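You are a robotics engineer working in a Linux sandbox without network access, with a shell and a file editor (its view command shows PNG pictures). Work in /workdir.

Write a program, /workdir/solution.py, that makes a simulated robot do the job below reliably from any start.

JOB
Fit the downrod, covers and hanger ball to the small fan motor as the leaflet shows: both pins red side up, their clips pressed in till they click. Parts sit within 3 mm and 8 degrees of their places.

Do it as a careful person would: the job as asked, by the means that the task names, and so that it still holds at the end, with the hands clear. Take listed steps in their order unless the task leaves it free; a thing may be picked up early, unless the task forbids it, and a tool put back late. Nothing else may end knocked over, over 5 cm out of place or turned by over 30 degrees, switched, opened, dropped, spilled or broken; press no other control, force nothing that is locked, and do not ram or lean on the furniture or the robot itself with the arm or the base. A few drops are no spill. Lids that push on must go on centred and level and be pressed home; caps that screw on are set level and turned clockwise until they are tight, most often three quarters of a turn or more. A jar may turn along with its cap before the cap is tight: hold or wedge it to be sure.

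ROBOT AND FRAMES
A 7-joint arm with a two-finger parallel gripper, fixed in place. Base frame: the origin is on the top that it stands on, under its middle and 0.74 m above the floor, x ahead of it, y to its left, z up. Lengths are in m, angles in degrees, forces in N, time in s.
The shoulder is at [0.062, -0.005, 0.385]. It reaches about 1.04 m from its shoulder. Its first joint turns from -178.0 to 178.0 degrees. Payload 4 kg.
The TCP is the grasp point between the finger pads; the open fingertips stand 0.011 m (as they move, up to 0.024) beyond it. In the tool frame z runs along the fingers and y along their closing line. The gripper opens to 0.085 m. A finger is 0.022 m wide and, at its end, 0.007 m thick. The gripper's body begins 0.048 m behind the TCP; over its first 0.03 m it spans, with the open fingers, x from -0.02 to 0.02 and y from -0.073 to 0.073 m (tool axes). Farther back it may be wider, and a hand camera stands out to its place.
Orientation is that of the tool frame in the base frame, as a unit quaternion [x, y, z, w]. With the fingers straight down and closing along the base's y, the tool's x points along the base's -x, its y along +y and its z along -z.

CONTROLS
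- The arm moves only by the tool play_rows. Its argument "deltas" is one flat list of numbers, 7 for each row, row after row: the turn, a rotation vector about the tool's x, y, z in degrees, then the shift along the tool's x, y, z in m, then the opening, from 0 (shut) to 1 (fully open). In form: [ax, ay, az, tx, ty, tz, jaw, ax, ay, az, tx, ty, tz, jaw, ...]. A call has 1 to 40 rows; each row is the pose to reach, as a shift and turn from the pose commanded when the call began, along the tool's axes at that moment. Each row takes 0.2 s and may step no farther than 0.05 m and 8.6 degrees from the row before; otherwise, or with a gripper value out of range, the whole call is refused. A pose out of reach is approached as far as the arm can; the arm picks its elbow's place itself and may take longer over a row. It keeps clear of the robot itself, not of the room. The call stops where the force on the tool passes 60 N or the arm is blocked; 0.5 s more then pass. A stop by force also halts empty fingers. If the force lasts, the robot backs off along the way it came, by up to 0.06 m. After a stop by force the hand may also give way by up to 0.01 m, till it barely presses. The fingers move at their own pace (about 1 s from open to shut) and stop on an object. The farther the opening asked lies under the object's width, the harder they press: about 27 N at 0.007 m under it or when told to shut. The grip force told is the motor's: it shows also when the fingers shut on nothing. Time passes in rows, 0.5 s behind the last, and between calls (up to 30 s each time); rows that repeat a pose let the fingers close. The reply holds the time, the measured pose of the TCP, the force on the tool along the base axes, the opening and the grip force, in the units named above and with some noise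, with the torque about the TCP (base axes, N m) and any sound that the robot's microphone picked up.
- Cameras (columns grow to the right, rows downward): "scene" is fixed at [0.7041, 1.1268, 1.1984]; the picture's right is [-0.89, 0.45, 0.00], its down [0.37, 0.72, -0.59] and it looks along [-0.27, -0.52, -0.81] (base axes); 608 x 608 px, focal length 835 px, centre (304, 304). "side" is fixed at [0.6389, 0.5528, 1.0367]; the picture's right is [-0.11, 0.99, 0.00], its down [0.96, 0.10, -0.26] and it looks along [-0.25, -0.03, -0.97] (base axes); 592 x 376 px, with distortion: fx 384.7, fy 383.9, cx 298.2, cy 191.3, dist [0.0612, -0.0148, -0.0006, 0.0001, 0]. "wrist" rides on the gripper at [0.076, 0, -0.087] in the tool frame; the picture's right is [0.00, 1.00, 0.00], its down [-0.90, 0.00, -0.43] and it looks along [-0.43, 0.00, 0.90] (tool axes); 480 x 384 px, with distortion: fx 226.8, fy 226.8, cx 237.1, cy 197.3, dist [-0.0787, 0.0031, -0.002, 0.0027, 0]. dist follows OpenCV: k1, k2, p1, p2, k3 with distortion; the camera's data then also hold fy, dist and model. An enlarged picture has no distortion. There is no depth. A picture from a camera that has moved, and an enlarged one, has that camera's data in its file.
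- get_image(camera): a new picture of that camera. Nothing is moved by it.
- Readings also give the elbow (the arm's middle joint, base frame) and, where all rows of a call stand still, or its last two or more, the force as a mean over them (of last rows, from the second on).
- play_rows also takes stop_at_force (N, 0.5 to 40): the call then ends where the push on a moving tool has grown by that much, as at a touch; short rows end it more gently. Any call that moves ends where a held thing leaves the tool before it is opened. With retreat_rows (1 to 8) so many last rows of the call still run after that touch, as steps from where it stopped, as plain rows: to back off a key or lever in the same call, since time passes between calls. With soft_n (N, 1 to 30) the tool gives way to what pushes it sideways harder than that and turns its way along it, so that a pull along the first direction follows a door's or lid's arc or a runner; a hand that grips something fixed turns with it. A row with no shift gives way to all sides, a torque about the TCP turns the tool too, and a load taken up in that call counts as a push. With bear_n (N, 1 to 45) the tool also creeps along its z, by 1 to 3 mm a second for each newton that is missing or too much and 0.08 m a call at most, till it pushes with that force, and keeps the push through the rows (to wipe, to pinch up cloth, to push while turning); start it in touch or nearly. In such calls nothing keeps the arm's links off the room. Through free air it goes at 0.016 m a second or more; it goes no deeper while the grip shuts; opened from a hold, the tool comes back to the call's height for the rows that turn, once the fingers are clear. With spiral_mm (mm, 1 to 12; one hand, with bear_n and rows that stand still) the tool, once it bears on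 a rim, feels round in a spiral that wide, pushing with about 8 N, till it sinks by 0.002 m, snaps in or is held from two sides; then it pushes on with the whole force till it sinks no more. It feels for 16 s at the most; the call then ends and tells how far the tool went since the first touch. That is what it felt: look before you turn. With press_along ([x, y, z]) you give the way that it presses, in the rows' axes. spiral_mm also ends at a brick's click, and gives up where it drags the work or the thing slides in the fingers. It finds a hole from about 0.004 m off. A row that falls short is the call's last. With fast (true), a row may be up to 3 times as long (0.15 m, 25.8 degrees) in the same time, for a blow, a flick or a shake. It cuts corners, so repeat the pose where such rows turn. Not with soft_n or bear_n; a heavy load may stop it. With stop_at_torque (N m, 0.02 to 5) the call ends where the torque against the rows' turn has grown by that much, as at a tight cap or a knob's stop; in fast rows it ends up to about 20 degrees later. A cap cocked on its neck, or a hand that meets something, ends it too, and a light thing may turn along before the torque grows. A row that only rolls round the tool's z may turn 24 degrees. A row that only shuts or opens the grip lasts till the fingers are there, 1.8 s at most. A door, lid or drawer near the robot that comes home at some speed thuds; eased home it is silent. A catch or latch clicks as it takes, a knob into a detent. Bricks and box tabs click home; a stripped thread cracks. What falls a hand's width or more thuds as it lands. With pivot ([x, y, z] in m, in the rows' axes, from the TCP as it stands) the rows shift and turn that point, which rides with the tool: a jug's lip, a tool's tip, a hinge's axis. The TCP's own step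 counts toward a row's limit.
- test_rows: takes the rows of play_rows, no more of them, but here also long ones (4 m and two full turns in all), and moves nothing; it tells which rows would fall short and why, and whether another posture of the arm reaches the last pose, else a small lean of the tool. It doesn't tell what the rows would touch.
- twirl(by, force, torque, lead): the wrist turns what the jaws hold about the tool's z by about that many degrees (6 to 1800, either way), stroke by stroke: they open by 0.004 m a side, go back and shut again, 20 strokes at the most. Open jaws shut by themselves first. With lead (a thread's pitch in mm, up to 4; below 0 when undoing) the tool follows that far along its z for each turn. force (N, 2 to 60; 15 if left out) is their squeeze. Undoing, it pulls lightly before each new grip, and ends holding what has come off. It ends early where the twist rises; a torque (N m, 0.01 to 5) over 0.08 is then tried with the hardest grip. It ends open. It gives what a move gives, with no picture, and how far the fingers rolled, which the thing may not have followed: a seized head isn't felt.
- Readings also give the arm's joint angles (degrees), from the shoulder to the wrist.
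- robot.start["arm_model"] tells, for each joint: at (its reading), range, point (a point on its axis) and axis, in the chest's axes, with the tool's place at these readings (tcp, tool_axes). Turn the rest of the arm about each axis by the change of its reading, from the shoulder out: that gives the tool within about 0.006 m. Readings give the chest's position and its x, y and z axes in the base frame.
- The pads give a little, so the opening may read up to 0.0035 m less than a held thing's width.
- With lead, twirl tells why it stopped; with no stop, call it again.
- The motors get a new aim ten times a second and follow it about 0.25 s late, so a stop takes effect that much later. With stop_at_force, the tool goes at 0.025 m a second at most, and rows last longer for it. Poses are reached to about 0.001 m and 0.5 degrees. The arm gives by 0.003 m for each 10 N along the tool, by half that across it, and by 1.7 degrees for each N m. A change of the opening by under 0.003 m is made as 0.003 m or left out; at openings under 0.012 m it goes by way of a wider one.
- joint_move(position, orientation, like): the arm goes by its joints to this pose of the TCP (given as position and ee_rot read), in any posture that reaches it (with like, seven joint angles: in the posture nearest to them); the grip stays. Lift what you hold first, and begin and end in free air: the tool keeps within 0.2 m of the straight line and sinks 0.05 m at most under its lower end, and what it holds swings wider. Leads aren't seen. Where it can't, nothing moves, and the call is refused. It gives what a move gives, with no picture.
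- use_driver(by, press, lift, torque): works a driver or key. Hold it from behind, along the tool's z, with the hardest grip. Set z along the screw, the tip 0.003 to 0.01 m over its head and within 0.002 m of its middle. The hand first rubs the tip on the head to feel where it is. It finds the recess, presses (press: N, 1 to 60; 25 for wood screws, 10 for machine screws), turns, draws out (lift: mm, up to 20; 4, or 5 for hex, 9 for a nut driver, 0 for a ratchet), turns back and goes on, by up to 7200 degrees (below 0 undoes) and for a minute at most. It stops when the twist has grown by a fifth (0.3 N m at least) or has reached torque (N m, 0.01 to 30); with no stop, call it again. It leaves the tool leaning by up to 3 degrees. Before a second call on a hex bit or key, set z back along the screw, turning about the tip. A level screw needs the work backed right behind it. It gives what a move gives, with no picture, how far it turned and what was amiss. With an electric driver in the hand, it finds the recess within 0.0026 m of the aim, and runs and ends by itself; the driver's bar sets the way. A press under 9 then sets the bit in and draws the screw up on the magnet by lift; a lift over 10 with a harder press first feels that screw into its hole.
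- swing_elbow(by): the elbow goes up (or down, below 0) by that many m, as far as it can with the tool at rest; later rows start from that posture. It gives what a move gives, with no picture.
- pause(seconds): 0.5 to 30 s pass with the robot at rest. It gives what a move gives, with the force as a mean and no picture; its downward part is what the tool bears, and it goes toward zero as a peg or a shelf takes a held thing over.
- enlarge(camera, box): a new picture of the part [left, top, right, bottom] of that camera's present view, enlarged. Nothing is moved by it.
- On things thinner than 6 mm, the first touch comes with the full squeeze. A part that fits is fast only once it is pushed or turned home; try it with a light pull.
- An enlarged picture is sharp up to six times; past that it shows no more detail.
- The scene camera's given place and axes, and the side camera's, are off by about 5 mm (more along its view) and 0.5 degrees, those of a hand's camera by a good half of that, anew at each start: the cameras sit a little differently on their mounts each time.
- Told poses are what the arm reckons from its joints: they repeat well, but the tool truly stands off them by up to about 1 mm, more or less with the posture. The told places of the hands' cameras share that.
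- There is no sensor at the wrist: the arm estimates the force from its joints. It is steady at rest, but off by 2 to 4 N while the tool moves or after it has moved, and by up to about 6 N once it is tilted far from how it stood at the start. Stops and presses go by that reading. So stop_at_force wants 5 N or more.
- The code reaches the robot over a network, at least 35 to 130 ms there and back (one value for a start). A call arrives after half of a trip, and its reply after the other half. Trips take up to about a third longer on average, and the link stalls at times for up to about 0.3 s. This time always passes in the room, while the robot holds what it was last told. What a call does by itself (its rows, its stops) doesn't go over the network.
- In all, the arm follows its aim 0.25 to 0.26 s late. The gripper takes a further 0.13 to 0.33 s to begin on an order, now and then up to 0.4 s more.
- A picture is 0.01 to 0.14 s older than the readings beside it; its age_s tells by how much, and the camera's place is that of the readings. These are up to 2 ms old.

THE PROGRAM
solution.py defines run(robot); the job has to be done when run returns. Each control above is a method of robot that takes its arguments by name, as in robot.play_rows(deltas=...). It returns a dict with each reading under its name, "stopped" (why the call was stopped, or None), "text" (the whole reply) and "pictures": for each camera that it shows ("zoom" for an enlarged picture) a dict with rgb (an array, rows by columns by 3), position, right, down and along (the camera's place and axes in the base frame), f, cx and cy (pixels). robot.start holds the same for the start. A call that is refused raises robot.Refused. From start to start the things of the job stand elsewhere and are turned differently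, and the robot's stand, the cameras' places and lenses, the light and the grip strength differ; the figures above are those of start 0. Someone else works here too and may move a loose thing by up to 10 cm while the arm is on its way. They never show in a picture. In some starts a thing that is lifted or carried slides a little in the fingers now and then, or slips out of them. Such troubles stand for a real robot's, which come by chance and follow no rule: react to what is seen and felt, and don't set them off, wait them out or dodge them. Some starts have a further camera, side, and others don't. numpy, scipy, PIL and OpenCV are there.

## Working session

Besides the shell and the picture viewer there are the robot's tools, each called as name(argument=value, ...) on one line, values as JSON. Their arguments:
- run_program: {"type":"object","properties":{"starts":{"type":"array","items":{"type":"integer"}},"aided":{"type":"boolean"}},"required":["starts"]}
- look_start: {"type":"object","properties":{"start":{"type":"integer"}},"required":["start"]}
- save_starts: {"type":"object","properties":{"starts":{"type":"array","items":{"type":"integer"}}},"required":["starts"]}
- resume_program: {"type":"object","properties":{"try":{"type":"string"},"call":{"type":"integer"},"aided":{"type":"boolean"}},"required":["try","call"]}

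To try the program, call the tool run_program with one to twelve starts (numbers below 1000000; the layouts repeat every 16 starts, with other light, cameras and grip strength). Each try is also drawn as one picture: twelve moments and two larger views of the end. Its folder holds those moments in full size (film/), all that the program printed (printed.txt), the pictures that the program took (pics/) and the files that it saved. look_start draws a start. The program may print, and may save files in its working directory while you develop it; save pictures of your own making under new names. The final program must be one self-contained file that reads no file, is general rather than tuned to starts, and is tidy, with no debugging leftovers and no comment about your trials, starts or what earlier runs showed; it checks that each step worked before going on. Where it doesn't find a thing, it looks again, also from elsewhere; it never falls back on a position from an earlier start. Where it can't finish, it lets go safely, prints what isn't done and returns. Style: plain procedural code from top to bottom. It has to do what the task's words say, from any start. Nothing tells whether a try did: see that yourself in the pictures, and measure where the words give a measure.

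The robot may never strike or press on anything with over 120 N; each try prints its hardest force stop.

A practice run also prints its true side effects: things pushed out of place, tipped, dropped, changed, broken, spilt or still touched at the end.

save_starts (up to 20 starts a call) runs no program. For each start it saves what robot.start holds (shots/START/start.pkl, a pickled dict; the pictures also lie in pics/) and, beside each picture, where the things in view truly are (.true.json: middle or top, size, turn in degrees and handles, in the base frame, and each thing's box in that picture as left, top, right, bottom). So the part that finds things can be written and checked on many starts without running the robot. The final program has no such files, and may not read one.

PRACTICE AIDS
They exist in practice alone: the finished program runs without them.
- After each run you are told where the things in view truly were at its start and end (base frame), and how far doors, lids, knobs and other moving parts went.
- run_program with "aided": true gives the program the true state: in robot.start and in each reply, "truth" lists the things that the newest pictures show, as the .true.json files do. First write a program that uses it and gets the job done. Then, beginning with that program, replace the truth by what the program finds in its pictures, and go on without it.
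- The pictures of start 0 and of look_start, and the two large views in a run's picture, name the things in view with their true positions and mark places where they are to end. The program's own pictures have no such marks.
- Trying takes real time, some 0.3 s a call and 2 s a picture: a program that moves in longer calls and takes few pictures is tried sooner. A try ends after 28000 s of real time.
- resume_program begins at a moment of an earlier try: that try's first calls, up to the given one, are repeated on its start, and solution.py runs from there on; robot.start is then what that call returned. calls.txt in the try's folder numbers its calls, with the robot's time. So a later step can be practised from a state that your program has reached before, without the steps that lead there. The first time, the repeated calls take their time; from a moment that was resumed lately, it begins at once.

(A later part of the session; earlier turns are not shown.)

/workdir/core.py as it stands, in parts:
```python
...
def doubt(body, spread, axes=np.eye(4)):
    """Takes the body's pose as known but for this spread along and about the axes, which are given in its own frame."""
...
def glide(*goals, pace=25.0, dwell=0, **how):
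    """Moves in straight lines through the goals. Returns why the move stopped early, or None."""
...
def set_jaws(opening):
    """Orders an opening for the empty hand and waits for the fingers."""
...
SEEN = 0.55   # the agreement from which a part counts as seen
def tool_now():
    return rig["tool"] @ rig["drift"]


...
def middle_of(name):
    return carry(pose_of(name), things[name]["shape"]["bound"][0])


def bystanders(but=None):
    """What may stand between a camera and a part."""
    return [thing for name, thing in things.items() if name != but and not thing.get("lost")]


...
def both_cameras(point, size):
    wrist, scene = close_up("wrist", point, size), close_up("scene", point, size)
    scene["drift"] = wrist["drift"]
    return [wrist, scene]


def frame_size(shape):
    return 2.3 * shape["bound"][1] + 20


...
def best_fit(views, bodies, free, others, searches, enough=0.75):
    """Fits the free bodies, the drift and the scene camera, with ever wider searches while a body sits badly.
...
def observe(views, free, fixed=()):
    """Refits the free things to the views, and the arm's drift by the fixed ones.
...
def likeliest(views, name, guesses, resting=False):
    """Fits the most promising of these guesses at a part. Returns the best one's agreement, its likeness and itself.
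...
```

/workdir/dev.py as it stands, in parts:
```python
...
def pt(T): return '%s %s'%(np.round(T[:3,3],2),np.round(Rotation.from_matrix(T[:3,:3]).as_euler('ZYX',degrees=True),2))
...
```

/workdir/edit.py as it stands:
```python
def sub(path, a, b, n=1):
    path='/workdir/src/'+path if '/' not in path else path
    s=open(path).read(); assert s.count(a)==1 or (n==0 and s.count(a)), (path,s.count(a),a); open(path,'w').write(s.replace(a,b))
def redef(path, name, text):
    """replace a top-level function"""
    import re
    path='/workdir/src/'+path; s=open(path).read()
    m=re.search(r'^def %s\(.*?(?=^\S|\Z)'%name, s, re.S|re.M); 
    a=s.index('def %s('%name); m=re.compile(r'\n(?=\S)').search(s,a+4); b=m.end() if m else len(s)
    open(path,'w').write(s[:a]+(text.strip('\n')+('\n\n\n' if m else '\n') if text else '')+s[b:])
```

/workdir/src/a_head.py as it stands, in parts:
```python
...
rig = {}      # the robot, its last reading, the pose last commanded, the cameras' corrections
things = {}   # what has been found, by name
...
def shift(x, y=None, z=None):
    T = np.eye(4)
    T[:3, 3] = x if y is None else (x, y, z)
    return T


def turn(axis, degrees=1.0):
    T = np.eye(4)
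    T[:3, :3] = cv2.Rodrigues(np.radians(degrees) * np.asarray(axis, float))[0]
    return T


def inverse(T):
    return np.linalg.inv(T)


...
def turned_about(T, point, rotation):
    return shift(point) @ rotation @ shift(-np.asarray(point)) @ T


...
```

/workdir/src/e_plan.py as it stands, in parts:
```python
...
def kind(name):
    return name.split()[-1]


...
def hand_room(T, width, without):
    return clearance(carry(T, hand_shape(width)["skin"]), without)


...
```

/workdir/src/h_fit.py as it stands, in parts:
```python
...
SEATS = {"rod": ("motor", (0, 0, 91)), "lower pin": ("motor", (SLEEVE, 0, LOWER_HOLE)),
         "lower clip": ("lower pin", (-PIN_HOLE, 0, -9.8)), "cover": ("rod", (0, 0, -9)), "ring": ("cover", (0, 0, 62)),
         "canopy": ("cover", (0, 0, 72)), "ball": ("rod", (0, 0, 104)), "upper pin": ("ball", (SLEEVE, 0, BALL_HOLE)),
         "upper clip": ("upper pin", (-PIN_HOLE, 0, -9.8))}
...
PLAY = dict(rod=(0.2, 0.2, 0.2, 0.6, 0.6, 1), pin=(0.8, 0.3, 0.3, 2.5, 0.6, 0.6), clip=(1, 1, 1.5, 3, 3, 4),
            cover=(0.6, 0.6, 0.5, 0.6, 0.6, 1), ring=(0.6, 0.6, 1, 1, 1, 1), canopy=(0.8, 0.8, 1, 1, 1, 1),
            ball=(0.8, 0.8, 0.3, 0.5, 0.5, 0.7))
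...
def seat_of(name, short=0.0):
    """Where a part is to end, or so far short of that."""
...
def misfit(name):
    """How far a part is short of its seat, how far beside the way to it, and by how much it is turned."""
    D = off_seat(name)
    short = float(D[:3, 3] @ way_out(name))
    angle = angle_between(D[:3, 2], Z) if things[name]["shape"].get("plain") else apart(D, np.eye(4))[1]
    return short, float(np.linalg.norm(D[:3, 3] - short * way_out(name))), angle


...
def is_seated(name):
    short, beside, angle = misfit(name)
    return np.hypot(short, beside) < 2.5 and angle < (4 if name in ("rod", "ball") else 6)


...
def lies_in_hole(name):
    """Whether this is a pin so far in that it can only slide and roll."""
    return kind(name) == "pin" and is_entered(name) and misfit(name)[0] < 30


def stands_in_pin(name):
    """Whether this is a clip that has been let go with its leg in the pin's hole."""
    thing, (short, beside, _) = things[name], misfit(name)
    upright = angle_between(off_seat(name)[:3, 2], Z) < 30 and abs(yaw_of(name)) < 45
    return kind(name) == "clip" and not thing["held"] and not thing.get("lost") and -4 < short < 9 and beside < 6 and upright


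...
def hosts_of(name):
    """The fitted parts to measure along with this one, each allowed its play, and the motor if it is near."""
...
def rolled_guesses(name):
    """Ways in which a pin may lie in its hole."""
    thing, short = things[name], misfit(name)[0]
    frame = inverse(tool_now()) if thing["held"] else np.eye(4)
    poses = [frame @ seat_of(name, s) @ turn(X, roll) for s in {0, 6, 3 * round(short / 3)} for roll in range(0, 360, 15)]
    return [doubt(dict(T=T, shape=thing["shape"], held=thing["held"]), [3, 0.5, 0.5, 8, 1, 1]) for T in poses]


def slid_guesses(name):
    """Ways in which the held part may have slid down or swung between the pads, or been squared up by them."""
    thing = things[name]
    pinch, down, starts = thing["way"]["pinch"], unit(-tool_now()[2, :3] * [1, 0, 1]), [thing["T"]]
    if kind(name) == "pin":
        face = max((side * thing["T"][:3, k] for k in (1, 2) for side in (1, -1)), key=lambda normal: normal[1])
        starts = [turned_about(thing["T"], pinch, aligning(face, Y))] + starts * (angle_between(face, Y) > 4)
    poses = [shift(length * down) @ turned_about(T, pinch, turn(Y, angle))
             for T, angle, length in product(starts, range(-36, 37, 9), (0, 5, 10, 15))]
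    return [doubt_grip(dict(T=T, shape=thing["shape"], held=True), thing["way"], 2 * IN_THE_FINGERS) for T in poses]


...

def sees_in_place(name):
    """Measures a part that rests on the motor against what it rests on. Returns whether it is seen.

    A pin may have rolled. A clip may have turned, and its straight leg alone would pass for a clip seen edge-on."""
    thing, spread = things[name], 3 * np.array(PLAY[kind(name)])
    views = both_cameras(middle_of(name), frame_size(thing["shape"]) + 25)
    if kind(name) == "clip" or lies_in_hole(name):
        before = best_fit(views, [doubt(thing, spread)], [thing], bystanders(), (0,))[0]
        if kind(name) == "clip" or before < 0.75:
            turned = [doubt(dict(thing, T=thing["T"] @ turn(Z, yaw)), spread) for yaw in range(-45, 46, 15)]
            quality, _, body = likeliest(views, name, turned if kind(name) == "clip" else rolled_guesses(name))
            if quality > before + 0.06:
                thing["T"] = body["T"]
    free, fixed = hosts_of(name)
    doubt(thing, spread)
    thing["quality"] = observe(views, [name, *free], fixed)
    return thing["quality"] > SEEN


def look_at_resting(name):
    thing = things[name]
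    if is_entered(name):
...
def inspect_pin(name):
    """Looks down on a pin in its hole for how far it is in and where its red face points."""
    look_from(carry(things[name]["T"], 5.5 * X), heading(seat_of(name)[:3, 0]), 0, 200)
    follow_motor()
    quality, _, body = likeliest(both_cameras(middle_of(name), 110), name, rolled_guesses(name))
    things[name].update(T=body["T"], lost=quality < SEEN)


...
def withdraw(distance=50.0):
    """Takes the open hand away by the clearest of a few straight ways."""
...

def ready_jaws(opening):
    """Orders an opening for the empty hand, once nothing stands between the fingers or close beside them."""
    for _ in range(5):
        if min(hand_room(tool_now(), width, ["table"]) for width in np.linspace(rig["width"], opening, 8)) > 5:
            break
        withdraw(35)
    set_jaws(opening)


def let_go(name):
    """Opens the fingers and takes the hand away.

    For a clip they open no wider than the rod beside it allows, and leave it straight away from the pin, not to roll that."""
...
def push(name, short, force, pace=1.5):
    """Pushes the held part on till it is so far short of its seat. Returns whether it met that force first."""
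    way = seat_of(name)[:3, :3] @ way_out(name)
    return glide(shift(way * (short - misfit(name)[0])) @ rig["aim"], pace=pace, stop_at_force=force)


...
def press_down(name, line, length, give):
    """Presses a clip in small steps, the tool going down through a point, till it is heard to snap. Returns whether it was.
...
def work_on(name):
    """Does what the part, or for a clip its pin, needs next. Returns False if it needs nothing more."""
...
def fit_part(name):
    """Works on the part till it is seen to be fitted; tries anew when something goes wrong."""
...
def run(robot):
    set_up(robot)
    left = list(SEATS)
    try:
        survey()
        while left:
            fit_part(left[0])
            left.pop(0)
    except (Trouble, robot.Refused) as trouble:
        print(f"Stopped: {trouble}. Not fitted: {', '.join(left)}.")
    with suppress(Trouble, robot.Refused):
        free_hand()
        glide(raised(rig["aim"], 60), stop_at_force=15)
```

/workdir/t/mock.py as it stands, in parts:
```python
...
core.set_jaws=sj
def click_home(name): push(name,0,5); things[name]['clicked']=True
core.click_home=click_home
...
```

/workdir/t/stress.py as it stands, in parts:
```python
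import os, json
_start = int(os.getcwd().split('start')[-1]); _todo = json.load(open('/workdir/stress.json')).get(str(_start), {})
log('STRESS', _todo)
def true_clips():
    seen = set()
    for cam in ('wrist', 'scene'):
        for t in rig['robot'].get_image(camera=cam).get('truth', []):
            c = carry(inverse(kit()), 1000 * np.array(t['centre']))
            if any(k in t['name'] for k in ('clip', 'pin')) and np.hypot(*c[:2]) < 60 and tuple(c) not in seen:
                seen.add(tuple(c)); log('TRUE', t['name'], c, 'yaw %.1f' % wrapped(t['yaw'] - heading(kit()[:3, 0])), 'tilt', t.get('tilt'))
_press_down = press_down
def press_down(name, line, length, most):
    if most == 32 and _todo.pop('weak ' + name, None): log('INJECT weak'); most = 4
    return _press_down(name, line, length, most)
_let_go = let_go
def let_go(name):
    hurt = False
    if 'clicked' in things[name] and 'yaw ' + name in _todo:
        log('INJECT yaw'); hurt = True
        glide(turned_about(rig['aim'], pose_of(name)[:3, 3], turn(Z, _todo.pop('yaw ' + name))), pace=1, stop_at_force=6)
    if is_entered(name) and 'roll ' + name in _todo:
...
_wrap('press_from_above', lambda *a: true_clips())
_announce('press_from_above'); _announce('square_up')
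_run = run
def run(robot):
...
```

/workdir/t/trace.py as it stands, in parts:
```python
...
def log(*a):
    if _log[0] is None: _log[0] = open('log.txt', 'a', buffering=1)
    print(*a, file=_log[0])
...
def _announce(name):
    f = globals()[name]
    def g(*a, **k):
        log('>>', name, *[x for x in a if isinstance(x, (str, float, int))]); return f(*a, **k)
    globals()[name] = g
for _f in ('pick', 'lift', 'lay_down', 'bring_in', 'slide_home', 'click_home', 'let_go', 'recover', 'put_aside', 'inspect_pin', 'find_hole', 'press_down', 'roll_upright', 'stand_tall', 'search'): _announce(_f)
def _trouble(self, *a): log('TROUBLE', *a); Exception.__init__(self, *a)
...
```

```bash
cd /workdir && cat src/f_kit.py src/g_find.py
```

```text
# ---------------------------------------------------------------- finding the kit

def kit_from_colour(views):
    """The pose at which the green board, with the motor standing on it, best matches the views."""
    pitch, axis = 6.0, np.arange(-1250.0, 1251.0, 6.0)
    x, y = np.meshgrid(axis, axis)
    layers = []
    for height in (BOARD_TOP, 45.0):
        green = np.zeros(x.shape, np.float32)
        for view in views:
            pixels = project(view, np.dstack([x, y, np.full(x.shape, height)]))
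            r, g, b = np.moveaxis(sample(view["rgb"], pixels).astype(np.float32) + 3, -1, 0)
            green += np.where((g > 1.12 * r) & (g > 1.18 * b), 1.0, -0.3) * in_picture(view, pixels) * (r + g + b > 15)
        layers.append(np.clip(green, -0.3, 1))
    u, v = np.meshgrid(*[np.arange(-75, 76) * pitch] * 2)
    motor = cv2.filter2D(layers[1], -1, -2 * (np.hypot(u, v) < 98).astype(np.float32))
    best = (-np.inf, None)
    for yaw in range(0, 360, 3):
        outside = SHAPES["board"]["distance"](carry(turn(Z, -yaw), np.dstack([u, v, np.full(u.shape, BOARD_TOP)])))
        pattern = np.where(outside <= 0, np.hypot(u, v) > 150, -1.5 * (outside < 40)).astype(np.float32)
        _, score, _, (column, row) = cv2.minMaxLoc(cv2.filter2D(layers[0], -1, pattern) + motor)
        if score > best[0]:
            best = score, shift(axis[column], axis[row], 0) @ turn(Z, yaw)
    return best[1]


def place_kit(T):
    for name in ("motor", "board", "holders"):
        things[name] = estimate(T, [4, 4, 0.3, 0.03, 0.03, 0.5], SHAPES[name])


def outward(point):
    """The azimuth that points away from the robot."""
    return heading(point - rig["arm"]["points"][0])


def over(x, y):
    """Brings the wrist camera high over a point of the kit frame, with the fingers out of the way."""
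    point = carry(kit(), [x, y, BOARD_TOP])
    look_from(point - 115 * turn(Z, outward(point))[:3, 0], outward(point), -10, 460)
    return point


def find_kit():
    """Finds the board and the motor on it; where the guess is not borne out, looks from further places."""
    views = [snapshot("scene"), snapshot("wrist")]
    for azimuth in (0, 50, -50, 100, -100):
        place_kit(kit_from_colour(views))
        board = doubt(things["board"], [30, 30, 0.3, 0.03, 0.03, 4])
        try:
            over(0, -30)
            views.append(snapshot("wrist"))
            found = fit([(views[-1], board)], [board, rig["lens"]["wrist"]], 40, [things["motor"]])[0, 0]
            if found > 0.5:
                return place_kit(board["T"])
        except Trouble:
            pass
        things.clear()
        travel(turn(Z, azimuth) @ shift(480, 0, 420) @ hand_turn(0, -20))
        views.append(snapshot("wrist"))
    raise Trouble("the kit was not found")


def calibrate():
    """Measures how both cameras really sit, on the coupling and on the fingers."""
    motor, board, lens = things["motor"], things["board"], rig["lens"]
    coupling, pairs = carry(kit(), [0, 0, 105]), []
    set_jaws(50)
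    for azimuth in (-80, 0, 80):
        T = shift(coupling + [0, 0, 80]) @ hand_turn(outward(coupling) + azimuth)
        glide(T) if pairs else travel(T)
        pairs.append((close_up("wrist", coupling, 90), motor))
    unknowns = [motor, lens["wrist"]] + [view["drift"] for view, _ in pairs]
    fit(pairs, unknowns, 15)
    for opening in (50, 14):
        set_jaws(opening)
        view = close_up("wrist", carry(rig["tool"], [6, 0, 0]), max(45, opening + 25))
        pairs.append((view, estimate(np.eye(4), [1] * 6, fingers_shape(view["width"]), held=True)))
    found = fit(pairs, unknowns, 2)
    if found[:, 0].min() < 0.6:
        raise Trouble("the motor's coupling was not recognised")
    place_kit(motor["T"])
    set_jaws(FULL_OPENING)


def calibrate_scene_camera():
    """Measures how the scene camera really stands, on the board and the coupling."""
    lens, motor = rig["lens"]["scene"], things["motor"]
    pairs = [(snapshot("scene"), things["board"])]
    fit(pairs, [lens], 30, [motor])
    pairs.append((close_up("scene", carry(kit(), [0, 0, 105]), 90), motor))
    fit(pairs, [lens], 8, [motor])
    rely_on(lens, [0.7, 0.7, 1.5, 0.02, 0.02, 0.1])
# ---------------------------------------------------------------- measuring parts

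SEEN = 0.55   # the agreement from which a part counts as seen


def tool_now():
    return rig["tool"] @ rig["drift"]


def pose_of(name):
    return tool_now() @ things[name]["T"] if things[name]["held"] else things[name]["T"]


def middle_of(name):
    return carry(pose_of(name), things[name]["shape"]["bound"][0])


def bystanders(but=None):
    """What may stand between a camera and a part."""
    return [thing for name, thing in things.items() if name != but and not thing.get("lost")]


def share_in_sight(view, name):
    return len(outline(view, things[name], bystanders())[0]) / len(things[name]["shape"]["lines"])


def both_cameras(point, size):
    wrist, scene = close_up("wrist", point, size), close_up("scene", point, size)
    scene["drift"] = wrist["drift"]
    return [wrist, scene]


def frame_size(shape):
    return 2.3 * shape["bound"][1] + 20


def doubt_resting(body, spread):
    """Doubts a pose along and about the base's axes through the middle of the part."""
    return doubt(body, spread, inverse(body["T"]) @ shift(carry(body["T"], body["shape"]["bound"][0])))


def agreement(found):
    """The share of an outline that lies on edges, over several views, each counted by how much of it it shows.

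    A view that agrees counts for more than one that doesn't, since something unknown may stand in that one's way."""
    weights = np.minimum(found[:, 1], 0.3) * (0.3 + found[:, 0])
    return float(found[:, 0] @ weights / max(weights.sum(), 0.15))


def best_fit(views, bodies, free, others, searches, enough=0.75):
    """Fits the free bodies, the drift and the scene camera, with ever wider searches while a body sits badly.

    Changes nothing; returns the first body's agreement, and each unknown with its fitted pose."""
    unknowns = [*free, views[0]["drift"], views[1]["lens"]]
    start, best = [u["T"] for u in unknowns], None
    for search in searches:
        found = fit([(view, body) for body in bodies for view in views], unknowns, search, others)
        quality = [agreement(rows) for rows in found.reshape(len(bodies), len(views), 2)]
        if best is None or sum(quality) > sum(best[0]) + 0.03:
            best = quality, [(u, u["T"]) for u in unknowns]
        for u, T in zip(unknowns, start):
            u["T"] = T
        if min(best[0]) > enough:
            break
    return best[0][0], best[1]


def observe(views, free, fixed=()):
    """Refits the free things to the views, and the arm's drift by the fixed ones.

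    Returns the agreement of the first of the free things; if that one is not seen, nothing is changed."""
    bodies = [things[name] for name in (*free, *fixed)]
    quality, fitted = best_fit(views, bodies, bodies[:len(free)], bystanders(), (0, 4, 12))
    if quality > SEEN:
        for unknown, T in fitted:
            unknown["T"] = T
        rig["drift"] = views[0]["drift"]["T"]
    return quality


def match(view, part, body, points, tangents, reach):
    """Slides an outline and the part's colours over the picture by up to reach mm. Returns the best score and its shift."""
    steps = int(reach * pixels_per_mm(view, body))
    scores = shift_scores(view, body, *pixels_and_normals(view, body, points, tangents), steps)
    colours = patches(part, placed(body, view), eye_pose(view)[:3, 3])
    for colour, probes in colours:
        weight = 0.35 if colour == "other" else 0.6
        scores *= 1 - weight + weight * slide([colour_maps(view)[colour]] * len(probes), project(view, probes), steps)
    _, score, _, jump = cv2.minMaxLoc(scores)
    telling = part != "pin" or any(colour == "red" for colour, _ in colours)
    return score * (1.0 if telling else 0.75), np.subtract(jump, steps)


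def tint(views, part, body, others):
    """How well the colours at a part's place match its own, in the views that show them."""
    matches = {}
    for view in views:
        for colour, probes in patches(part, placed(body, view), eye_pose(view)[:3, 3]):
            probes = probes[in_sight(view, probes, others)]
            if len(probes):
                matches.setdefault(colour, []).append(sample(colour_maps(view)[colour], project(view, probes)[None]).mean())
    return float(np.mean([np.mean(values) for values in matches.values()] or [1.0]))


def redness(views, pin):
    """How red the place of a pin's red face is, in the view that shows it best, if only as a sliver."""
    probes = np.array([circle(2, z, 4)[:, :3] + 5.5 * X for z in (6.8, 7.2, 7.6)])
    facing = [view for view in views if unit(carry(inverse(placed(pin, view)), eye_pose(view)[:3, 3]))[2] > 0.03]
    return max((sample(colour_maps(view)["red"], project(view, carry(placed(pin, view), probes))).mean(axis=1).max()
                for view in facing), default=0.0)


def likeliest(views, name, guesses, resting=False):
    """Fits the most promising of these guesses at a part. Returns the best one's agreement, its likeness and itself.

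    The likeness goes by the colours and, for a part that rests on the floor, by whether it touches that."""
    part, others, rated = kind(name), bystanders(name), []

    def promise(body):
        outlines = [(view, *outline(view, body, others)) for view in views]
        return sum(match(view, part, body, points[::2], tangents[::2], 4)[0] for view, points, tangents in outlines if len(points) > 24)

    for body in sorted(guesses, key=promise, reverse=True)[:5]:
        quality, fitted = best_fit(views, [body], [body], others, (0, 5), enough=0.9)
        body["T"] = fitted[0][1]
        flipped = dict(body, T=body["T"] @ turn(X, 180))
        if part == "pin" and redness(views, flipped) > max(0.3, redness(views, body)):
            body = flipped
        afloat = np.clip(abs(floor_distance(part, body["T"])) - 2, 0, 4) if resting else 0
        rated.append((quality, (0.4 + 0.6 * tint(views, part, body, others)) * (1 - 0.06 * afloat), body))
    return max(rated, key=lambda rating: rating[0] * rating[1])


# ---------------------------------------------------------------- finding the parts

def attitudes(part, fallen):
    """For each way that a part may rest, its poses turned about the vertical."""
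    found = []
    for rest in rests(part)[:None if fallen else 1]:
        upright, large = abs(rest[2, 2]) > 0.999, SHAPES[part]["bound"][1] > 50
        step = 360 if upright and part not in ("ball", "clip") else 5 if large else 12
        rolls = (0, 90, 180, 270) if part == "pin" and rest[2, 2] > 0.9 else (0,)
        found.append([turn(Z, yaw) @ rest @ turn(X, roll) for yaw in range(0, 180 if upright and part != "clip" else 360, step) for roll in rolls])
    return found


def scan(view, part, spots, poses, reach):
    """Slides the part in each pose over the picture, up to reach mm from each spot. Returns pairs of score and pose."""
    shape, eye, found = SHAPES[part], eye_pose(view)[:3, 3], []
    for spot, pose in product(spots, poses):
        body = dict(T=shift(spot) @ pose, shape=shape, held=False)
        points, tangents = edges_from(shape, carry(inverse(body["T"]), eye))
        chosen = np.linspace(0, len(points) - 1, 130).astype(int)
        chosen = chosen[~hidden(carry(body["T"], points[chosen]), eye, shape, body["T"])]
        score, jump = match(view, part, body, points[chosen], tangents[chosen], reach)
        middle = carry(body["T"], shape["bound"][0])
        found.append((score, shift(on_plane(view, project(view, middle) + jump, middle[2]) - middle) @ body["T"]))
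    return found


def best_first(found, least):
    return [T for score, T in sorted(found, key=lambda pair: -pair[0]) if score > least]


def sweep(view, part, fallen):
    """Scans all of the board and the table round it that the view shows. Returns poses, the likeliest first."""
    found = []
    for poses in attitudes(part, fallen):
        pitch = np.clip(2600 / carry(poses[0], SHAPES[part]["skin"])[:, 2].max(), 25, 130)
        spots = carry(kit(), [(x + pitch / 2, y + pitch / 2, BOARD_TOP) for x in np.arange(-450, 450, pitch)
                              for y in np.arange(-225, 165, pitch)])
        found += scan(view, part, spots[in_picture(view, project(view, spots), -pitch / 3)], poses, 0.6 * pitch)
    return best_first(found, 0.25)


def variants(part, T, eye):
    """Guesses at a part that is seen at about T: turned about its axis and, at the board's edge, tilted."""
    shape = SHAPES[part]
    middle = carry(T, shape["bound"][0])
    edge = np.abs(carry(inverse(kit()), middle)[:2] - SHAPES["board"]["bound"][0][:2]) - [360, 160]
    astride = bool(abs(edge.max()) < shape["bound"][1])
    if part == "pin":
        tilts = [turn(np.cross(Z, T[:3, 0]), tilt) for tilt in (0, -6, -12, 9, 17, 24)]
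        spins = [turn(X, roll) for roll in (0, 90, 180, 270)]
    else:
        tilts = [turn(kit()[:3, 1 - np.argmax(edge)], tilt) for tilt in (0, 12, -12)]
        spins = [turn(Z, spin) for spin in (range(0, 180, 15) if part in ("rod", "ball") else (0,))]
    guesses = []
    for (tilt, on_table), spin in product([(tilts[0], True)] * astride + [(tilt, False) for tilt in tilts[:9 if astride else 1]], spins):
        pose = turned_about(T @ spin, middle, tilt)
        for _ in range(4):
            gap = carry(pose, shape["skin"])[:, 2].min() if on_table else floor_distance(part, pose)
            pose = shift((middle - eye) * gap / (eye[2] - middle[2])) @ pose
        guesses.append(doubt_resting(dict(T=pose, shape=shape, held=False), [3, 3, 2, *[5 if astride else 2] * 2, 8]))
    return guesses


def recognise(name, T, fallen=None):
    """Looks closely for a part at T or, if told whether it may have fallen, in any pose there. Returns whether it is found."""
    part, shape = kind(name), SHAPES[kind(name)]
    middle = carry(T, shape["bound"][0])
    views = both_cameras(middle, frame_size(shape) + 15)
    guesses = [doubt_resting(dict(T=T, shape=shape, held=False), [3, 3, 2, 2, 2, 8])]
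    if fallen is not None:
        poses = [pose for poses in attitudes(part, fallen) for pose in poses]
        rough = best_first(scan(views[0], part, [[*middle[:2], BOARD_TOP]], poses, 20), 0.15)[:4]
        guesses = [guess for pose in rough for guess in variants(part, pose, eye_pose(views[0])[:3, 3])]
    if guesses:
        quality, likeness, body = likeliest(views, name, guesses, resting=fallen is not None)
        if max(quality * likeness, quality - 0.3) > (0.78 if part == "clip" else 0.58) and is_vacant(name, body["T"]):
            things[name] = dict(body, quality=quality)
            return True
    return False


def look_for(name, view, poses, fallen):
    """Looks at the part's holder and then at the first few different places of these poses. Returns whether it is found."""
    if any(recognise(name, T) for T in holder_poses(name)):
        return True
    tried = []
    for T in poses():
        middle = carry(T, SHAPES[kind(name)]["bound"][0])
        new = len(tried) < 4 and all(np.linalg.norm(middle - other) > 20 for other in tried)
        if new and is_vacant(name, T) and len(in_sight(view, middle[None], bystanders(name))):
            tried.append(middle)
            if recognise(name, T, fallen):
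                return True
    return False


def search(names, near=()):
    """Looks down on the table from one place after another, first over the given points, till the parts are found."""
    missing, fallen = list(names), len(near) > 0
    lookouts = [carry(inverse(kit()), point)[:2] for point in near]
    for x, y in lookouts + [(230, -50), (-230, -50), (0, -130), (330, -150), (-330, -150), (150, 60), (-150, 60)]:
        with suppress(Trouble):
            over(x, y)
            view = mosaic()
            swept = cache(lambda part: sweep(view, part, fallen))
            missing = [name for name in missing if not look_for(name, view, lambda: swept(kind(name)), fallen)]
        if not missing:
            return
    raise Impasse("not found: " + ", ".join(missing))
```

```bash
cd /workdir && diff src_026/h_fit.py src/h_fit.py | head -330; cat t/press2.py t/sign.py t/lowroll.py t/tr2.py
```

```text
7a8,10
> # Parts that are lined up with the motor however their hosts have turned, and the point of the host that they go by.
> SQUARE_WITH_MOTOR = {"ball": (0, 0, 136), "upper pin": (0, 0, BALL_HOLE),
>                      "lower clip": (-PIN_HOLE, 0, 0), "upper clip": (-PIN_HOLE, 0, 0)}
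18c21
<             ball=(0.8, 0.8, 0.4, 0.7, 0.7, 1.5))
---
>             ball=(0.8, 0.8, 0.3, 0.5, 0.5, 0.7))
28c31
<     """Where a part is to end, or so far short of that. A clip stands upright in its pin's hole, however the pin has rolled."""
---
>     """Where a part is to end, or so far short of that."""
31,33c34,36
<     if kind(name) == "clip":
<         hole, upright = [-PIN_HOLE, 0, 0], seat_of(host)
<         T = shift(carry(T, hole) - carry(upright, hole)) @ upright
---
>     if name in SQUARE_WITH_MOTOR:
>         point, motor = SQUARE_WITH_MOTOR[name], things["motor"]["T"]
>         T = shift(carry(T, point) - carry(motor, point)) @ motor
78,79c81,82
<     upright = angle_between(off_seat(name)[:3, 2], Z) < 20 and abs(yaw_of(name)) < 35
<     return kind(name) == "clip" and not thing["held"] and not thing.get("lost") and abs(short) < 4 and beside < 4 and upright
---
>     upright = angle_between(off_seat(name)[:3, 2], Z) < 30 and abs(yaw_of(name)) < 45
>     return kind(name) == "clip" and not thing["held"] and not thing.get("lost") and -4 < short < 9 and beside < 6 and upright
86a90,95
> def leans(name):
>     """Whether a clip has rolled aside with its pin, and it is still worth trying to right them."""
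>     most = 2.5 if "clicked" in things[name] else 12
>     return stands_in_pin(name) and abs(roll_of(name)) > most and things[name].get("righted", 0) < 3
> 
> 
176c185
<     before = doubt_resting(things[lead], [2, 2, 0.02, 0.01, 0.01, 0.7])["T"]
---
>     before = doubt_resting(things[lead], [2, 2, 0.02, 0.01, 0.01, 0.7 if lead == "motor" else 0.05])["T"]
222a232,240
> def inspect_clip(name):
>     """Looks at a clip in its pin face-on. Once it has clicked, its tilt is the best measure of the pin's roll."""
>     thing, pin = things[name], SEATS[name][0]
>     look_from(middle_of(name), heading(-seat_of(name)[:3, 0]), 25, 190)
>     look_at_fitted(name)
>     if "clicked" in thing and not thing["lost"]:
>         things[pin]["T"] = things[pin]["T"] @ turn(X, roll_of(name) - roll_of(pin))
> 
> 
270c288,290
<     """Opens the fingers, for a clip no wider than the rod beside it allows, and takes the hand away."""
---
>     """Opens the fingers and takes the hand away.
> 
>     For a clip they open no wider than the rod beside it allows, and leave it straight away from the pin, not to roll that."""
275a296,297
>     if kind(name) == "clip":
>         glide(shift(thing["T"][:3, :3] @ [0, 4, 17]) @ rig["aim"], pace=3, stop_at_force=10)
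511c533
<         if abs(roll) < 3.5:
---
>         if abs(roll) < 1.5:
513c535
<         roll_by(name, -np.clip(0.9 * roll, -90, 90))
---
>         roll_by(name, -np.clip(0.95 * roll, -90, 90))
565c587
< def press_down(name, line, length, most):
---
> def press_down(name, line, length, give):
568c590,591
<     Under load the arm gives way to the side, which would twist the clip; each step makes up for that."""
---
>     It ends where the clip has given so much without a snap. Under load the arm yields to the side, which would twist
>     the clip; each step makes up for that."""
571,572c594,597
<         off = line - rig["tool"][:3, 3]
<         if "snap" in rig["heard"] or np.linalg.norm(rig["force"] - bias) > most or -off @ down > length:
---
>         off, force = line - rig["tool"][:3, 3], np.linalg.norm(rig["force"] - bias)
>         if force > 4:
>             length = min(length, give - off @ down)
>         if "snap" in rig["heard"] or force > 35 or -off @ down > length:
609,612c634,636
<     look_from(middle_of(name), heading(-seat_of(name)[:3, 0]), 25, 190)
<     look_at_resting(name)
<     reach_for_clip(name, best_reach(name, fingertip_presses()), LOOP_TOP, 4)
<     snapped = press_down(name, rig["tool"][:3, 3] + to_hole(name, LOOP_TOP), 4, 45)
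---
>     reach_for_clip(name, best_reach(name, fingertip_presses()), LOOP_TOP, -1)
>     line = rig["tool"][:3, 3] + to_hole(name, LOOP_TOP)
>     snapped = press_down(name, line, max(misfit(name)[0], 0) + 6, 2.5)
618d641
<     look_at_fitted(name)
633c656,667
<     look_at_fitted(name)
---
> 
> 
> def right_pin(name):
>     """Takes a clip's pin by its head and sets it right. A clip that stands in it goes along."""
>     thing, pin, goes_along = things[name], SEATS[name][0], stands_in_pin(name)
>     free_hand()
>     before = things[pin]["T"]
>     thing["righted"] = thing.get("righted", 0) + goes_along
>     fetch(pin)
>     fit_held(pin)
>     if goes_along:
>         thing["T"] = things[pin]["T"] @ inverse(before) @ thing["T"]
644c678
<     if press_down(name, line, misfit(name)[0] + 4.5, 32):
---
>     if press_down(name, line, misfit(name)[0] + 4, 1.6):
649c683
<     for _ in range(3 if "clicked" in thing else 0):
---
>     for _ in range(3):
671c705,706
<     look_at_fitted(name)
---
>     if kind(name) != "clip":
>         look_at_fitted(name)
695,697c730,732
<     back_off(name)
<     if held() and kind(name) != "clip":
<         put_aside(name)
---
>     back_off(held() or name)
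>     if held() and kind(held()) != "clip":
>         put_aside(held())
700c735
<     if kind(name) == "clip":
---
>     if kind(name) == "clip" and not stands_in_pin(name):
703a739,756
> def work_on(name):
>     """Does what the part, or for a clip its pin, needs next. Returns False if it needs nothing more."""
>     if kind(name) == "clip" and (not is_done(SEATS[name][0]) or leans(name)):
>         right_pin(name)
>     elif stands_askew(name):
>         square_up(name)
>     elif is_done(name):
>         return False
>     elif stands_in_pin(name):
>         press_from_above(name)
>     else:
>         fetch(name)
>         fit_held(name)
>     if stands_in_pin(name):
>         inspect_clip(name)
>     return True
> 
> 
705,707c758,760
<     """Fetches the part, fits it and checks it, and for a clip its pin too; tries anew when something goes wrong."""
<     pin, troubled = name.replace("clip", "pin"), False
<     for _ in range(14):
---
>     """Works on the part till it is seen to be fitted; tries anew when something goes wrong."""
>     troubled = False
>     for _ in range(18):
712,717c765
<             if pin != name and not is_done(pin):
<                 free_hand()
<                 fit_part(pin)
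<             if stands_askew(name):
<                 square_up(name)
<             elif is_done(name):
---
>             if not work_on(name):
719,723d766
<             elif stands_in_pin(name):
<                 press_from_above(name)
<             else:
<                 fetch(name)
<                 fit_held(name)
import re,sys,pickle,numpy as np
for run in sys.argv[1:]:
    L=open(f'runs/{run}/log.txt').read().split('\n')
    for i,l in enumerate(L):
        m=re.match(r'>> press_down (\w+) clip ([\d.]+) 32',l)
        if not m: continue
        def parse(l):
            v=re.findall(r'\[([^\]]*)\]',l); return [np.array(x.split(),float) for x in v[:3]]
        j=i
        while ' play_' not in L[j]: j-=1
        p0,_,F0=parse(L[j]); short=float(m[2])-4.5; out=[]; snap=False
        k=i+1
        while ' play_' in L[k]:
            p,e,F=parse(L[k]); d=F-F0
            if np.linalg.norm(d)>1.5 or 'snap' in L[k]: out.append('%.1f:%.0f/%.0f'%(short-(p0[2]-p[2]),d[2],d[1])+('*' if 'snap' in L[k] else ''))
            if 'snap' in L[k]: snap=True; break
            k+=1
        print(run[-3:],m[1][0],'lean %2.0f'%abs(e[1]),'OK ' if snap else 'NO ',' '.join(out))
# lower pin's roll with the side to which the clip has gone
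import pickle,sys,glob,re,numpy as np
for run in sys.argv[1:]:
    phase={}; cur=''
    for l in open(f'runs/{run}/log.txt'):
        if l.startswith('>>'): cur=' '.join(w[:5] for w in l.split()[1:4] if not w[0].isdigit())
        m=re.match(r'\s+view (\d+) wrist',l)
        if m: phase[int(m[1])]=cur
    last=None; out=[]; began=False
    for n in sorted(phase):
        began|='press' in phase[n] or 'let_g lower clip' in phase[n]
        if not began: continue
        tr=pickle.load(open(f'runs/{run}/view{n:03d}.pkl','rb'))['truth'] or []
        pin=[t for t in tr if t['name']=='cross pin' and abs(t['centre'][2]-.107)<.002]
        clip=[t for t in tr if 'clip' in t['name'] and abs(t['centre'][2]-.116)<.006]
        if not pin: continue
        t=pin[0]; y=''
        if clip:
            a=np.radians(t['yaw']); d=(np.array(clip[0]['centre'])-t['centre'])*1000; y='(%.1f)'%(-np.sin(a)*d[0]+np.cos(a)*d[1])
        if last is None or abs(t['tilt']-last)>=2: out.append('%s:%d%s'%(phase[n],t['tilt'],y)); last=t['tilt']
    print(run[-3:],' | '.join(out),'END',t['tilt'],y)
# the true tilt of the lower pin through an aided run, from the truth stored with the views
import pickle,sys,glob,re,numpy as np
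for run in sys.argv[1:]:
    phase={}; cur=''
    for l in open(f'runs/{run}/log.txt'):
        if l.startswith('>>') or l.startswith('DONE'): cur=l.strip()[:28]
        m=re.match(r'\s+view (\d+)',l)
        if m: phase[int(m[1])]=cur
    last=None; out=[]
    for n in sorted(phase):
        tr=pickle.load(open(f'runs/{run}/view{n:03d}.pkl','rb'))['truth'] or []
        for t in tr:
            if t['name']=='cross pin' and abs(t['centre'][2]-.107)<.002:
                if last is None or abs(t['tilt']-last)>=2: out.append('v%d[%s]:%d'%(n,phase[n],t['tilt'])); last=t['tilt']
    print(run,*out[-14:],sep='\n   ' if len(sys.argv)<4 else ' ')
# moves and true tilt of the lower pin, rod and ball from a pattern on
import pickle,sys,re,numpy as np
run,pat,end=sys.argv[1:4]
on=False; last=''
for l in open(f'runs/{run}/log.txt'):
    if pat in l: on=True
    if not on: continue
    if end in l: break
    if l.startswith('>>'): print(l.strip())
    if ' play_' in l:
        v=re.findall(r'\[([^\]]*)\]',l); p,e,F=[np.array(x.split(),float) for x in v[:3]]
        print('  mv',p.tolist(),'F',F.tolist(),'STOP' if 'STOP' in l else '')
    m=re.search(r'(upper pin|ball) change.*misfit (.*)',l)
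    if m and m[1] in pat+sys.argv[4]: print('        ',m[1],m[2])
    m=re.match(r'\s+view (\d+) wrist',l)
    if m:
        d=pickle.load(open(f'runs/{run}/view{int(m[1]):03d}.pkl','rb')); tr=d['truth'] or []
        mo=[t for t in tr if 'motor' in t['name']]; out=[]
        if not mo: continue
        a=np.radians(mo[0]['yaw']); R=np.array([[np.cos(a),np.sin(a),0],[-np.sin(a),np.cos(a),0],[0,0,1]])
        for t in tr:
            c=R@(np.array(t['centre'])-np.r_[mo[0]['centre'][:2],0])*1000
            if np.hypot(*c[:2])<70 and any(k in t['name'] for k in ('pin','rod','ball','clip')): out.append('%s %s t%s y%.0f'%(t['name'].split()[-1],np.round(c).astype(int).tolist(),t.get('tilt'),(t['yaw']-mo[0]['yaw']+180)%360-180))
        s=' | '.join(out)
        if s!=last: print('     v'+m[1],s); last=s
```

```bash
cd /workdir && cat edit.py && cat > /tmp/e1.py <<'EOF'
import sys; sys.path.insert(0,'/workdir')
from edit import *
redef('h_fit.py','ready_jaws','''def ready_jaws(opening):
    """Orders an opening for the empty hand, once nothing stands between the fingers or close beside them.

    The fingers would leave out a small change, so that is made by way of a wider opening."""
    openings = [opening + 8] * (0.7 < abs(rig["width"] - opening) < 3.5) + [opening]
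    for _ in range(5):
        if min(hand_room(tool_now(), width, ["table"]) for width in np.linspace(rig["width"], openings[0], 8)) > 5:
            break
        withdraw(35)
    for opening in openings:
        set_jaws(opening)
''')
sub('h_fit.py','''    if kind(name) == "clip":
        glide(shift(thing["T"][:3, :3] @ [0, 4, 17])''','''    if stands_in_pin(name):
        glide(shift(thing["T"][:3, :3] @ [0, 4, 17])''')
sub('h_fit.py','''    if kind(name) == "clip" and not stands_in_pin(name):
        inspect_pin(SEATS[name][0])''','''    if kind(name) == "clip" and not stands_in_pin(name) and lies_in_hole(SEATS[name][0]):
        inspect_pin(SEATS[name][0])''')
sub('h_fit.py','''def slid_guesses(name):''','''def turned_guesses(name, rolls):
    """Ways in which a clip may stand in its pin's hole. Its straight leg alone would pass for a clip seen edge-on."""
    thing, hole = things[name], -np.array([0, 0, SEATS[name][1][2]])
    poses = [thing["T"] @ turned_about(turn(Z, yaw), hole, turn(X, roll)) for roll in rolls for yaw in range(-45, 46, 15)]
    return [doubt(dict(thing, T=T), 3 * np.array(PLAY["clip"])) for T in poses]


def slid_guesses(name):''')
redef('h_fit.py','sees_in_place','''def sees_in_place(name):
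    """Measures a part that rests on the motor against what it rests on. Returns whether it is seen.

    A pin may have rolled, and a clip may have turned or have rolled with its pin."""
    thing, spread = things[name], 3 * np.array(PLAY[kind(name)])
    views = both_cameras(middle_of(name), frame_size(thing["shape"]) + 25)
    if kind(name) == "clip" or lies_in_hole(name):
        before = best_fit(views, [doubt(thing, spread)], [thing], bystanders(), (0,))[0]
        if kind(name) == "clip":
            guesses = turned_guesses(name, (0,) if before > 0.75 else range(-60, 61, 10))
        else:
            guesses = [] if before > 0.75 else rolled_guesses(name)
        if guesses:
            quality, _, body = likeliest(views, name, guesses)
            if quality > before + 0.06:
                thing["T"] = body["T"]
    free, fixed = hosts_of(name)
    doubt(thing, spread)
    thing["quality"] = observe(views, [name, *free], fixed)
    return thing["quality"] > SEEN
''')
sub('h_fit.py','''            if not work_on(name):
                return
''','''            if not work_on(name):
                return None if is_seated(name) else print(f"The {name} is in, but does not seem to stand square.")
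''')
EOF
python3 /tmp/e1.py && grep -n "does not seem" src/h_fit.py
```

```text
def sub(path, a, b, n=1):
    path='/workdir/src/'+path if '/' not in path else path
    s=open(path).read(); assert s.count(a)==1 or (n==0 and s.count(a)), (path,s.count(a),a); open(path,'w').write(s.replace(a,b))
def redef(path, name, text):
    """replace a top-level function"""
    import re
    path='/workdir/src/'+path; s=open(path).read()
    m=re.search(r'^def %s\(.*?(?=^\S|\Z)'%name, s, re.S|re.M); 
    a=s.index('def %s('%name); m=re.compile(r'\n(?=\S)').search(s,a+4); b=m.end() if m else len(s)
    open(path,'w').write(s[:a]+(text.strip('\n')+('\n\n\n' if m else '\n') if text else '')+s[b:])
780:                return None if is_seated(name) else print(f"The {name} is in, but does not seem to stand square.")
```

```bash
cd /workdir && cat > /tmp/e2.py <<'EOF'
import sys; sys.path.insert(0,'/workdir')
from edit import *
sub('h_fit.py','''                return None if is_seated(name) else print(f"The {name} is in, but does not seem to stand square.")
''','''                return
''')
sub('h_fit.py','''            fit_part(left[0])
            left.pop(0)
''','''            fit_part(left[0])
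            if not is_seated(name := left.pop(0)):
                print(f"The {name} is in, but does not seem to stand square.")
''')
sub('/workdir/t/stress.py','''def press_down(name, line, length, most):
    if most == 32 and _todo.pop('weak ' + name, None): log('INJECT weak'); most = 4
    return _press_down(name, line, length, most)''','''def press_down(name, line, length, give):
    if give < 2 and _todo.pop('weak ' + name, None): log('INJECT weak'); length = misfit(name)[0] - 2.5; give = -5
    return _press_down(name, line, length, give)''')
sub('/workdir/t/stress.py','''_announce('press_from_above'); _announce('square_up')
''','')
sub('/workdir/t/trace.py',"""'stand_tall', 'search')""","""'stand_tall', 'search', 'press_from_above', 'square_up', 'right_pin', 'inspect_clip')""")
sub('/workdir/t/mock.py','''def click_home(name): push(name,0,5); things[name]['clicked']=True''','''import os
def click_home(name):
    push(name,0 if not os.environ.get('WEAK') else 1.5,5)
    if not os.environ.get('WEAK'): things[name]['clicked']=True
    if os.environ.get('ROLL'): rig['roll_next']=True
_ic=core.inspect_clip
def ic(name):
    _ic(name)
    if rig.pop('roll_next',0):
        pin=SEATS[name][0]; R=seat_of(pin)@turn(X,float(os.environ['ROLL']))@inverse(seat_of(pin))
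        for n in (pin,name): things[n]['T']=R@things[n]['T']
core.inspect_clip=ic
_br=core.best_reach
def br(name,ways):
    w=_br(name,ways); print('   ',name,'reach',pt(w['T']),'cost %.0f'%w['cost']); return w
core.best_reach=br
_pd=core.press_down
def pd(name,line,length,give):
    glide(shift(0,0,-1.5)@rig['aim']); return True
core.press_down=pd''')
EOF
python3 /tmp/e2.py && ./build.sh t/stress.py && (WEAK=1 timeout 560 python3 -m t.mock 0 2 10 12 > /tmp/m1.txt 2>&1 & ROLL=6 timeout 560 python3 -m t.mock 0 2 10 12 > /tmp/m2.txt 2>&1; wait; cat /tmp/m1.txt; echo; cat /tmp/m2.txt)
```

```text
layout 0
Traceback (most recent call last):
  File "/workdir/t/mock.py", line 85, in <module>
    m.step=name; m.notes=[]; fit_part(name)
                             ~~~~~~~~^^^^^^
  File "/workdir/core.py", line 2386, in fit_part
    if not work_on(name):
           ~~~~~~~^^^^^^
  File "/workdir/core.py", line 2371, in work_on
    fetch(name)
    ~~~~~^^^^^^
  File "/workdir/core.py", line 2090, in fetch
    elif follow_plan(name, *plan):
         ~~~~~~~~~~~^^^^^^^^^^^^^
  File "/workdir/core.py", line 2063, in follow_plan
    elif not pick(name, way):
             ~~~~^^^^^^^^^^^
  File "/workdir/t/mock.py", line 49, in pick
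    m=rig['robot']; m.hold=0; m.next=way['width']; return _pick(name,way)
                                                          ~~~~~^^^^^^^^^^
  File "/workdir/core.py", line 1937, in pick
    ready_jaws(way["opening"])
    ~~~~~~~~~~^^^^^^^^^^^^^^^^
  File "/workdir/core.py", line 1899, in ready_jaws
    openings = [opening + 8] * (0.7 < abs(rig["width"] - opening) < 3.5) + [opening]
               ~~~~~~~~~~~~~~^~~~~~~~~~~~~~~~~~~~~~~~~~~~~~~~~~~~~~~~~~~
TypeError: can't multiply sequence by non-int of type 'numpy.bool'
    lower pin short   w 12 [18.61  0.   18.61] [  0.  18. 180.]

layout 0
Traceback (most recent call last):
  File "/workdir/t/mock.py", line 85, in <module>
    m.step=name; m.notes=[]; fit_part(name)
                             ~~~~~~~~^^^^^^
  File "/workdir/core.py", line 2386, in fit_part
    if not work_on(name):
           ~~~~~~~^^^^^^
  File "/workdir/core.py", line 2371, in work_on
    fetch(name)
    ~~~~~^^^^^^
  File "/workdir/core.py", line 2090, in fetch
    elif follow_plan(name, *plan):
         ~~~~~~~~~~~^^^^^^^^^^^^^
  File "/workdir/core.py", line 2063, in follow_plan
    elif not pick(name, way):
             ~~~~^^^^^^^^^^^
  File "/workdir/t/mock.py", line 49, in pick
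    m=rig['robot']; m.hold=0; m.next=way['width']; return _pick(name,way)
                                                          ~~~~~^^^^^^^^^^
  File "/workdir/core.py", line 1937, in pick
    ready_jaws(way["opening"])
    ~~~~~~~~~~^^^^^^^^^^^^^^^^
  File "/workdir/core.py", line 1899, in ready_jaws
    openings = [opening + 8] * (0.7 < abs(rig["width"] - opening) < 3.5) + [opening]
               ~~~~~~~~~~~~~~^~~~~~~~~~~~~~~~~~~~~~~~~~~~~~~~~~~~~~~~~~~
TypeError: can't multiply sequence by non-int of type 'numpy.bool'
    lower pin short   w 12 [18.61  0.   18.61] [  0.  18. 180.]
```

```bash
cd /workdir && grep -nE '(\]|starts|\)) \* (\(|[a-z_]+\(|astride|[a-z]+\b)' src/*.py | grep -E '\[[^]]*\] \*|starts \*' | cut -c1-210
```

```text
src/c_vision.py:59:    return view["f"] * local[..., :2] / np.maximum(local[..., 2:], 1.0) + view["centre"]
src/c_vision.py:95:    steps = first[meets, None] + (last - first)[meets, None] * np.linspace(0, 1, 70) ** 1.3
src/c_vision.py:97:    covered[meets] = shape["solid"](points[meets, None] + steps[..., None] * rays[meets, None]).any(axis=1)
src/c_vision.py:145:        spots = (pixels + aside * normals[:, ::-1] * [-1, 1])[:, None] + offsets[:, None] * normals[:, None]
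src/c_vision.py:173:        xx, xy, yy = (np.sum(view[a] * view[b], axis=2) for a, b in (("gx", "gx"), ("gx", "gy"), ("gy", "gy")))
src/c_vision.py:243:            miss = np.sum((view["f"] * flat + view["centre"] - targets) * normals, axis=1)
src/c_vision.py:244:            pull = view["f"] / local[:, 2:] * np.c_[normals, -np.sum(flat * normals, axis=1)]
src/c_vision.py:278:                    jump = offsets[:, None] * normals
src/d_arm.py:154:        steps += [last @ shift(D[:3, 3] * k / count) @ turn(turn_vector(D), k / count) for k in range(1, count + 1)]
src/d_arm.py:348:    middle = np.clip(whole["f"] * flat * (1 + bend * flat @ flat) + [whole["cx"], whole["cy"]], half, frame - half)
src/d_arm.py:360:    starts = np.array([(-p["cx"] * f / p["f"], -p["cy"] * f / p["f"]) for p in pictures])
src/d_arm.py:361:    ends = starts + [frame[:2] * f / p["f"] for p in pictures]
src/f_kit.py:15:    u, v = np.meshgrid(*[np.arange(-75, 76) * pitch] * 2)
src/g_find.py:131:    return max(rated, key=lambda rating: rating[0] * rating[1])
src/h_fit.py:137:        starts = [turned_about(thing["T"], pinch, aligning(face, Y))] + starts * (angle_between(face, Y) > 4)
src/h_fit.py:292:    openings = [opening + 8] * (0.7 < abs(rig["width"] - opening) < 3.5) + [opening]
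src/h_fit.py:320:    across = kit()[:3, 0] * np.sign(kit()[:3, 0] @ T[:3, 0])
src/h_fit.py:408:    stops = [last, *[-2] * (kind(name) == "clip"), *np.linspace(last, first, int((first - last) / 45) + 2)[1:]]
src/h_fit.py:513:        return [beside] * can_stand(seat_of(name) @ shift(beside) @ tool, 10) + halts
```

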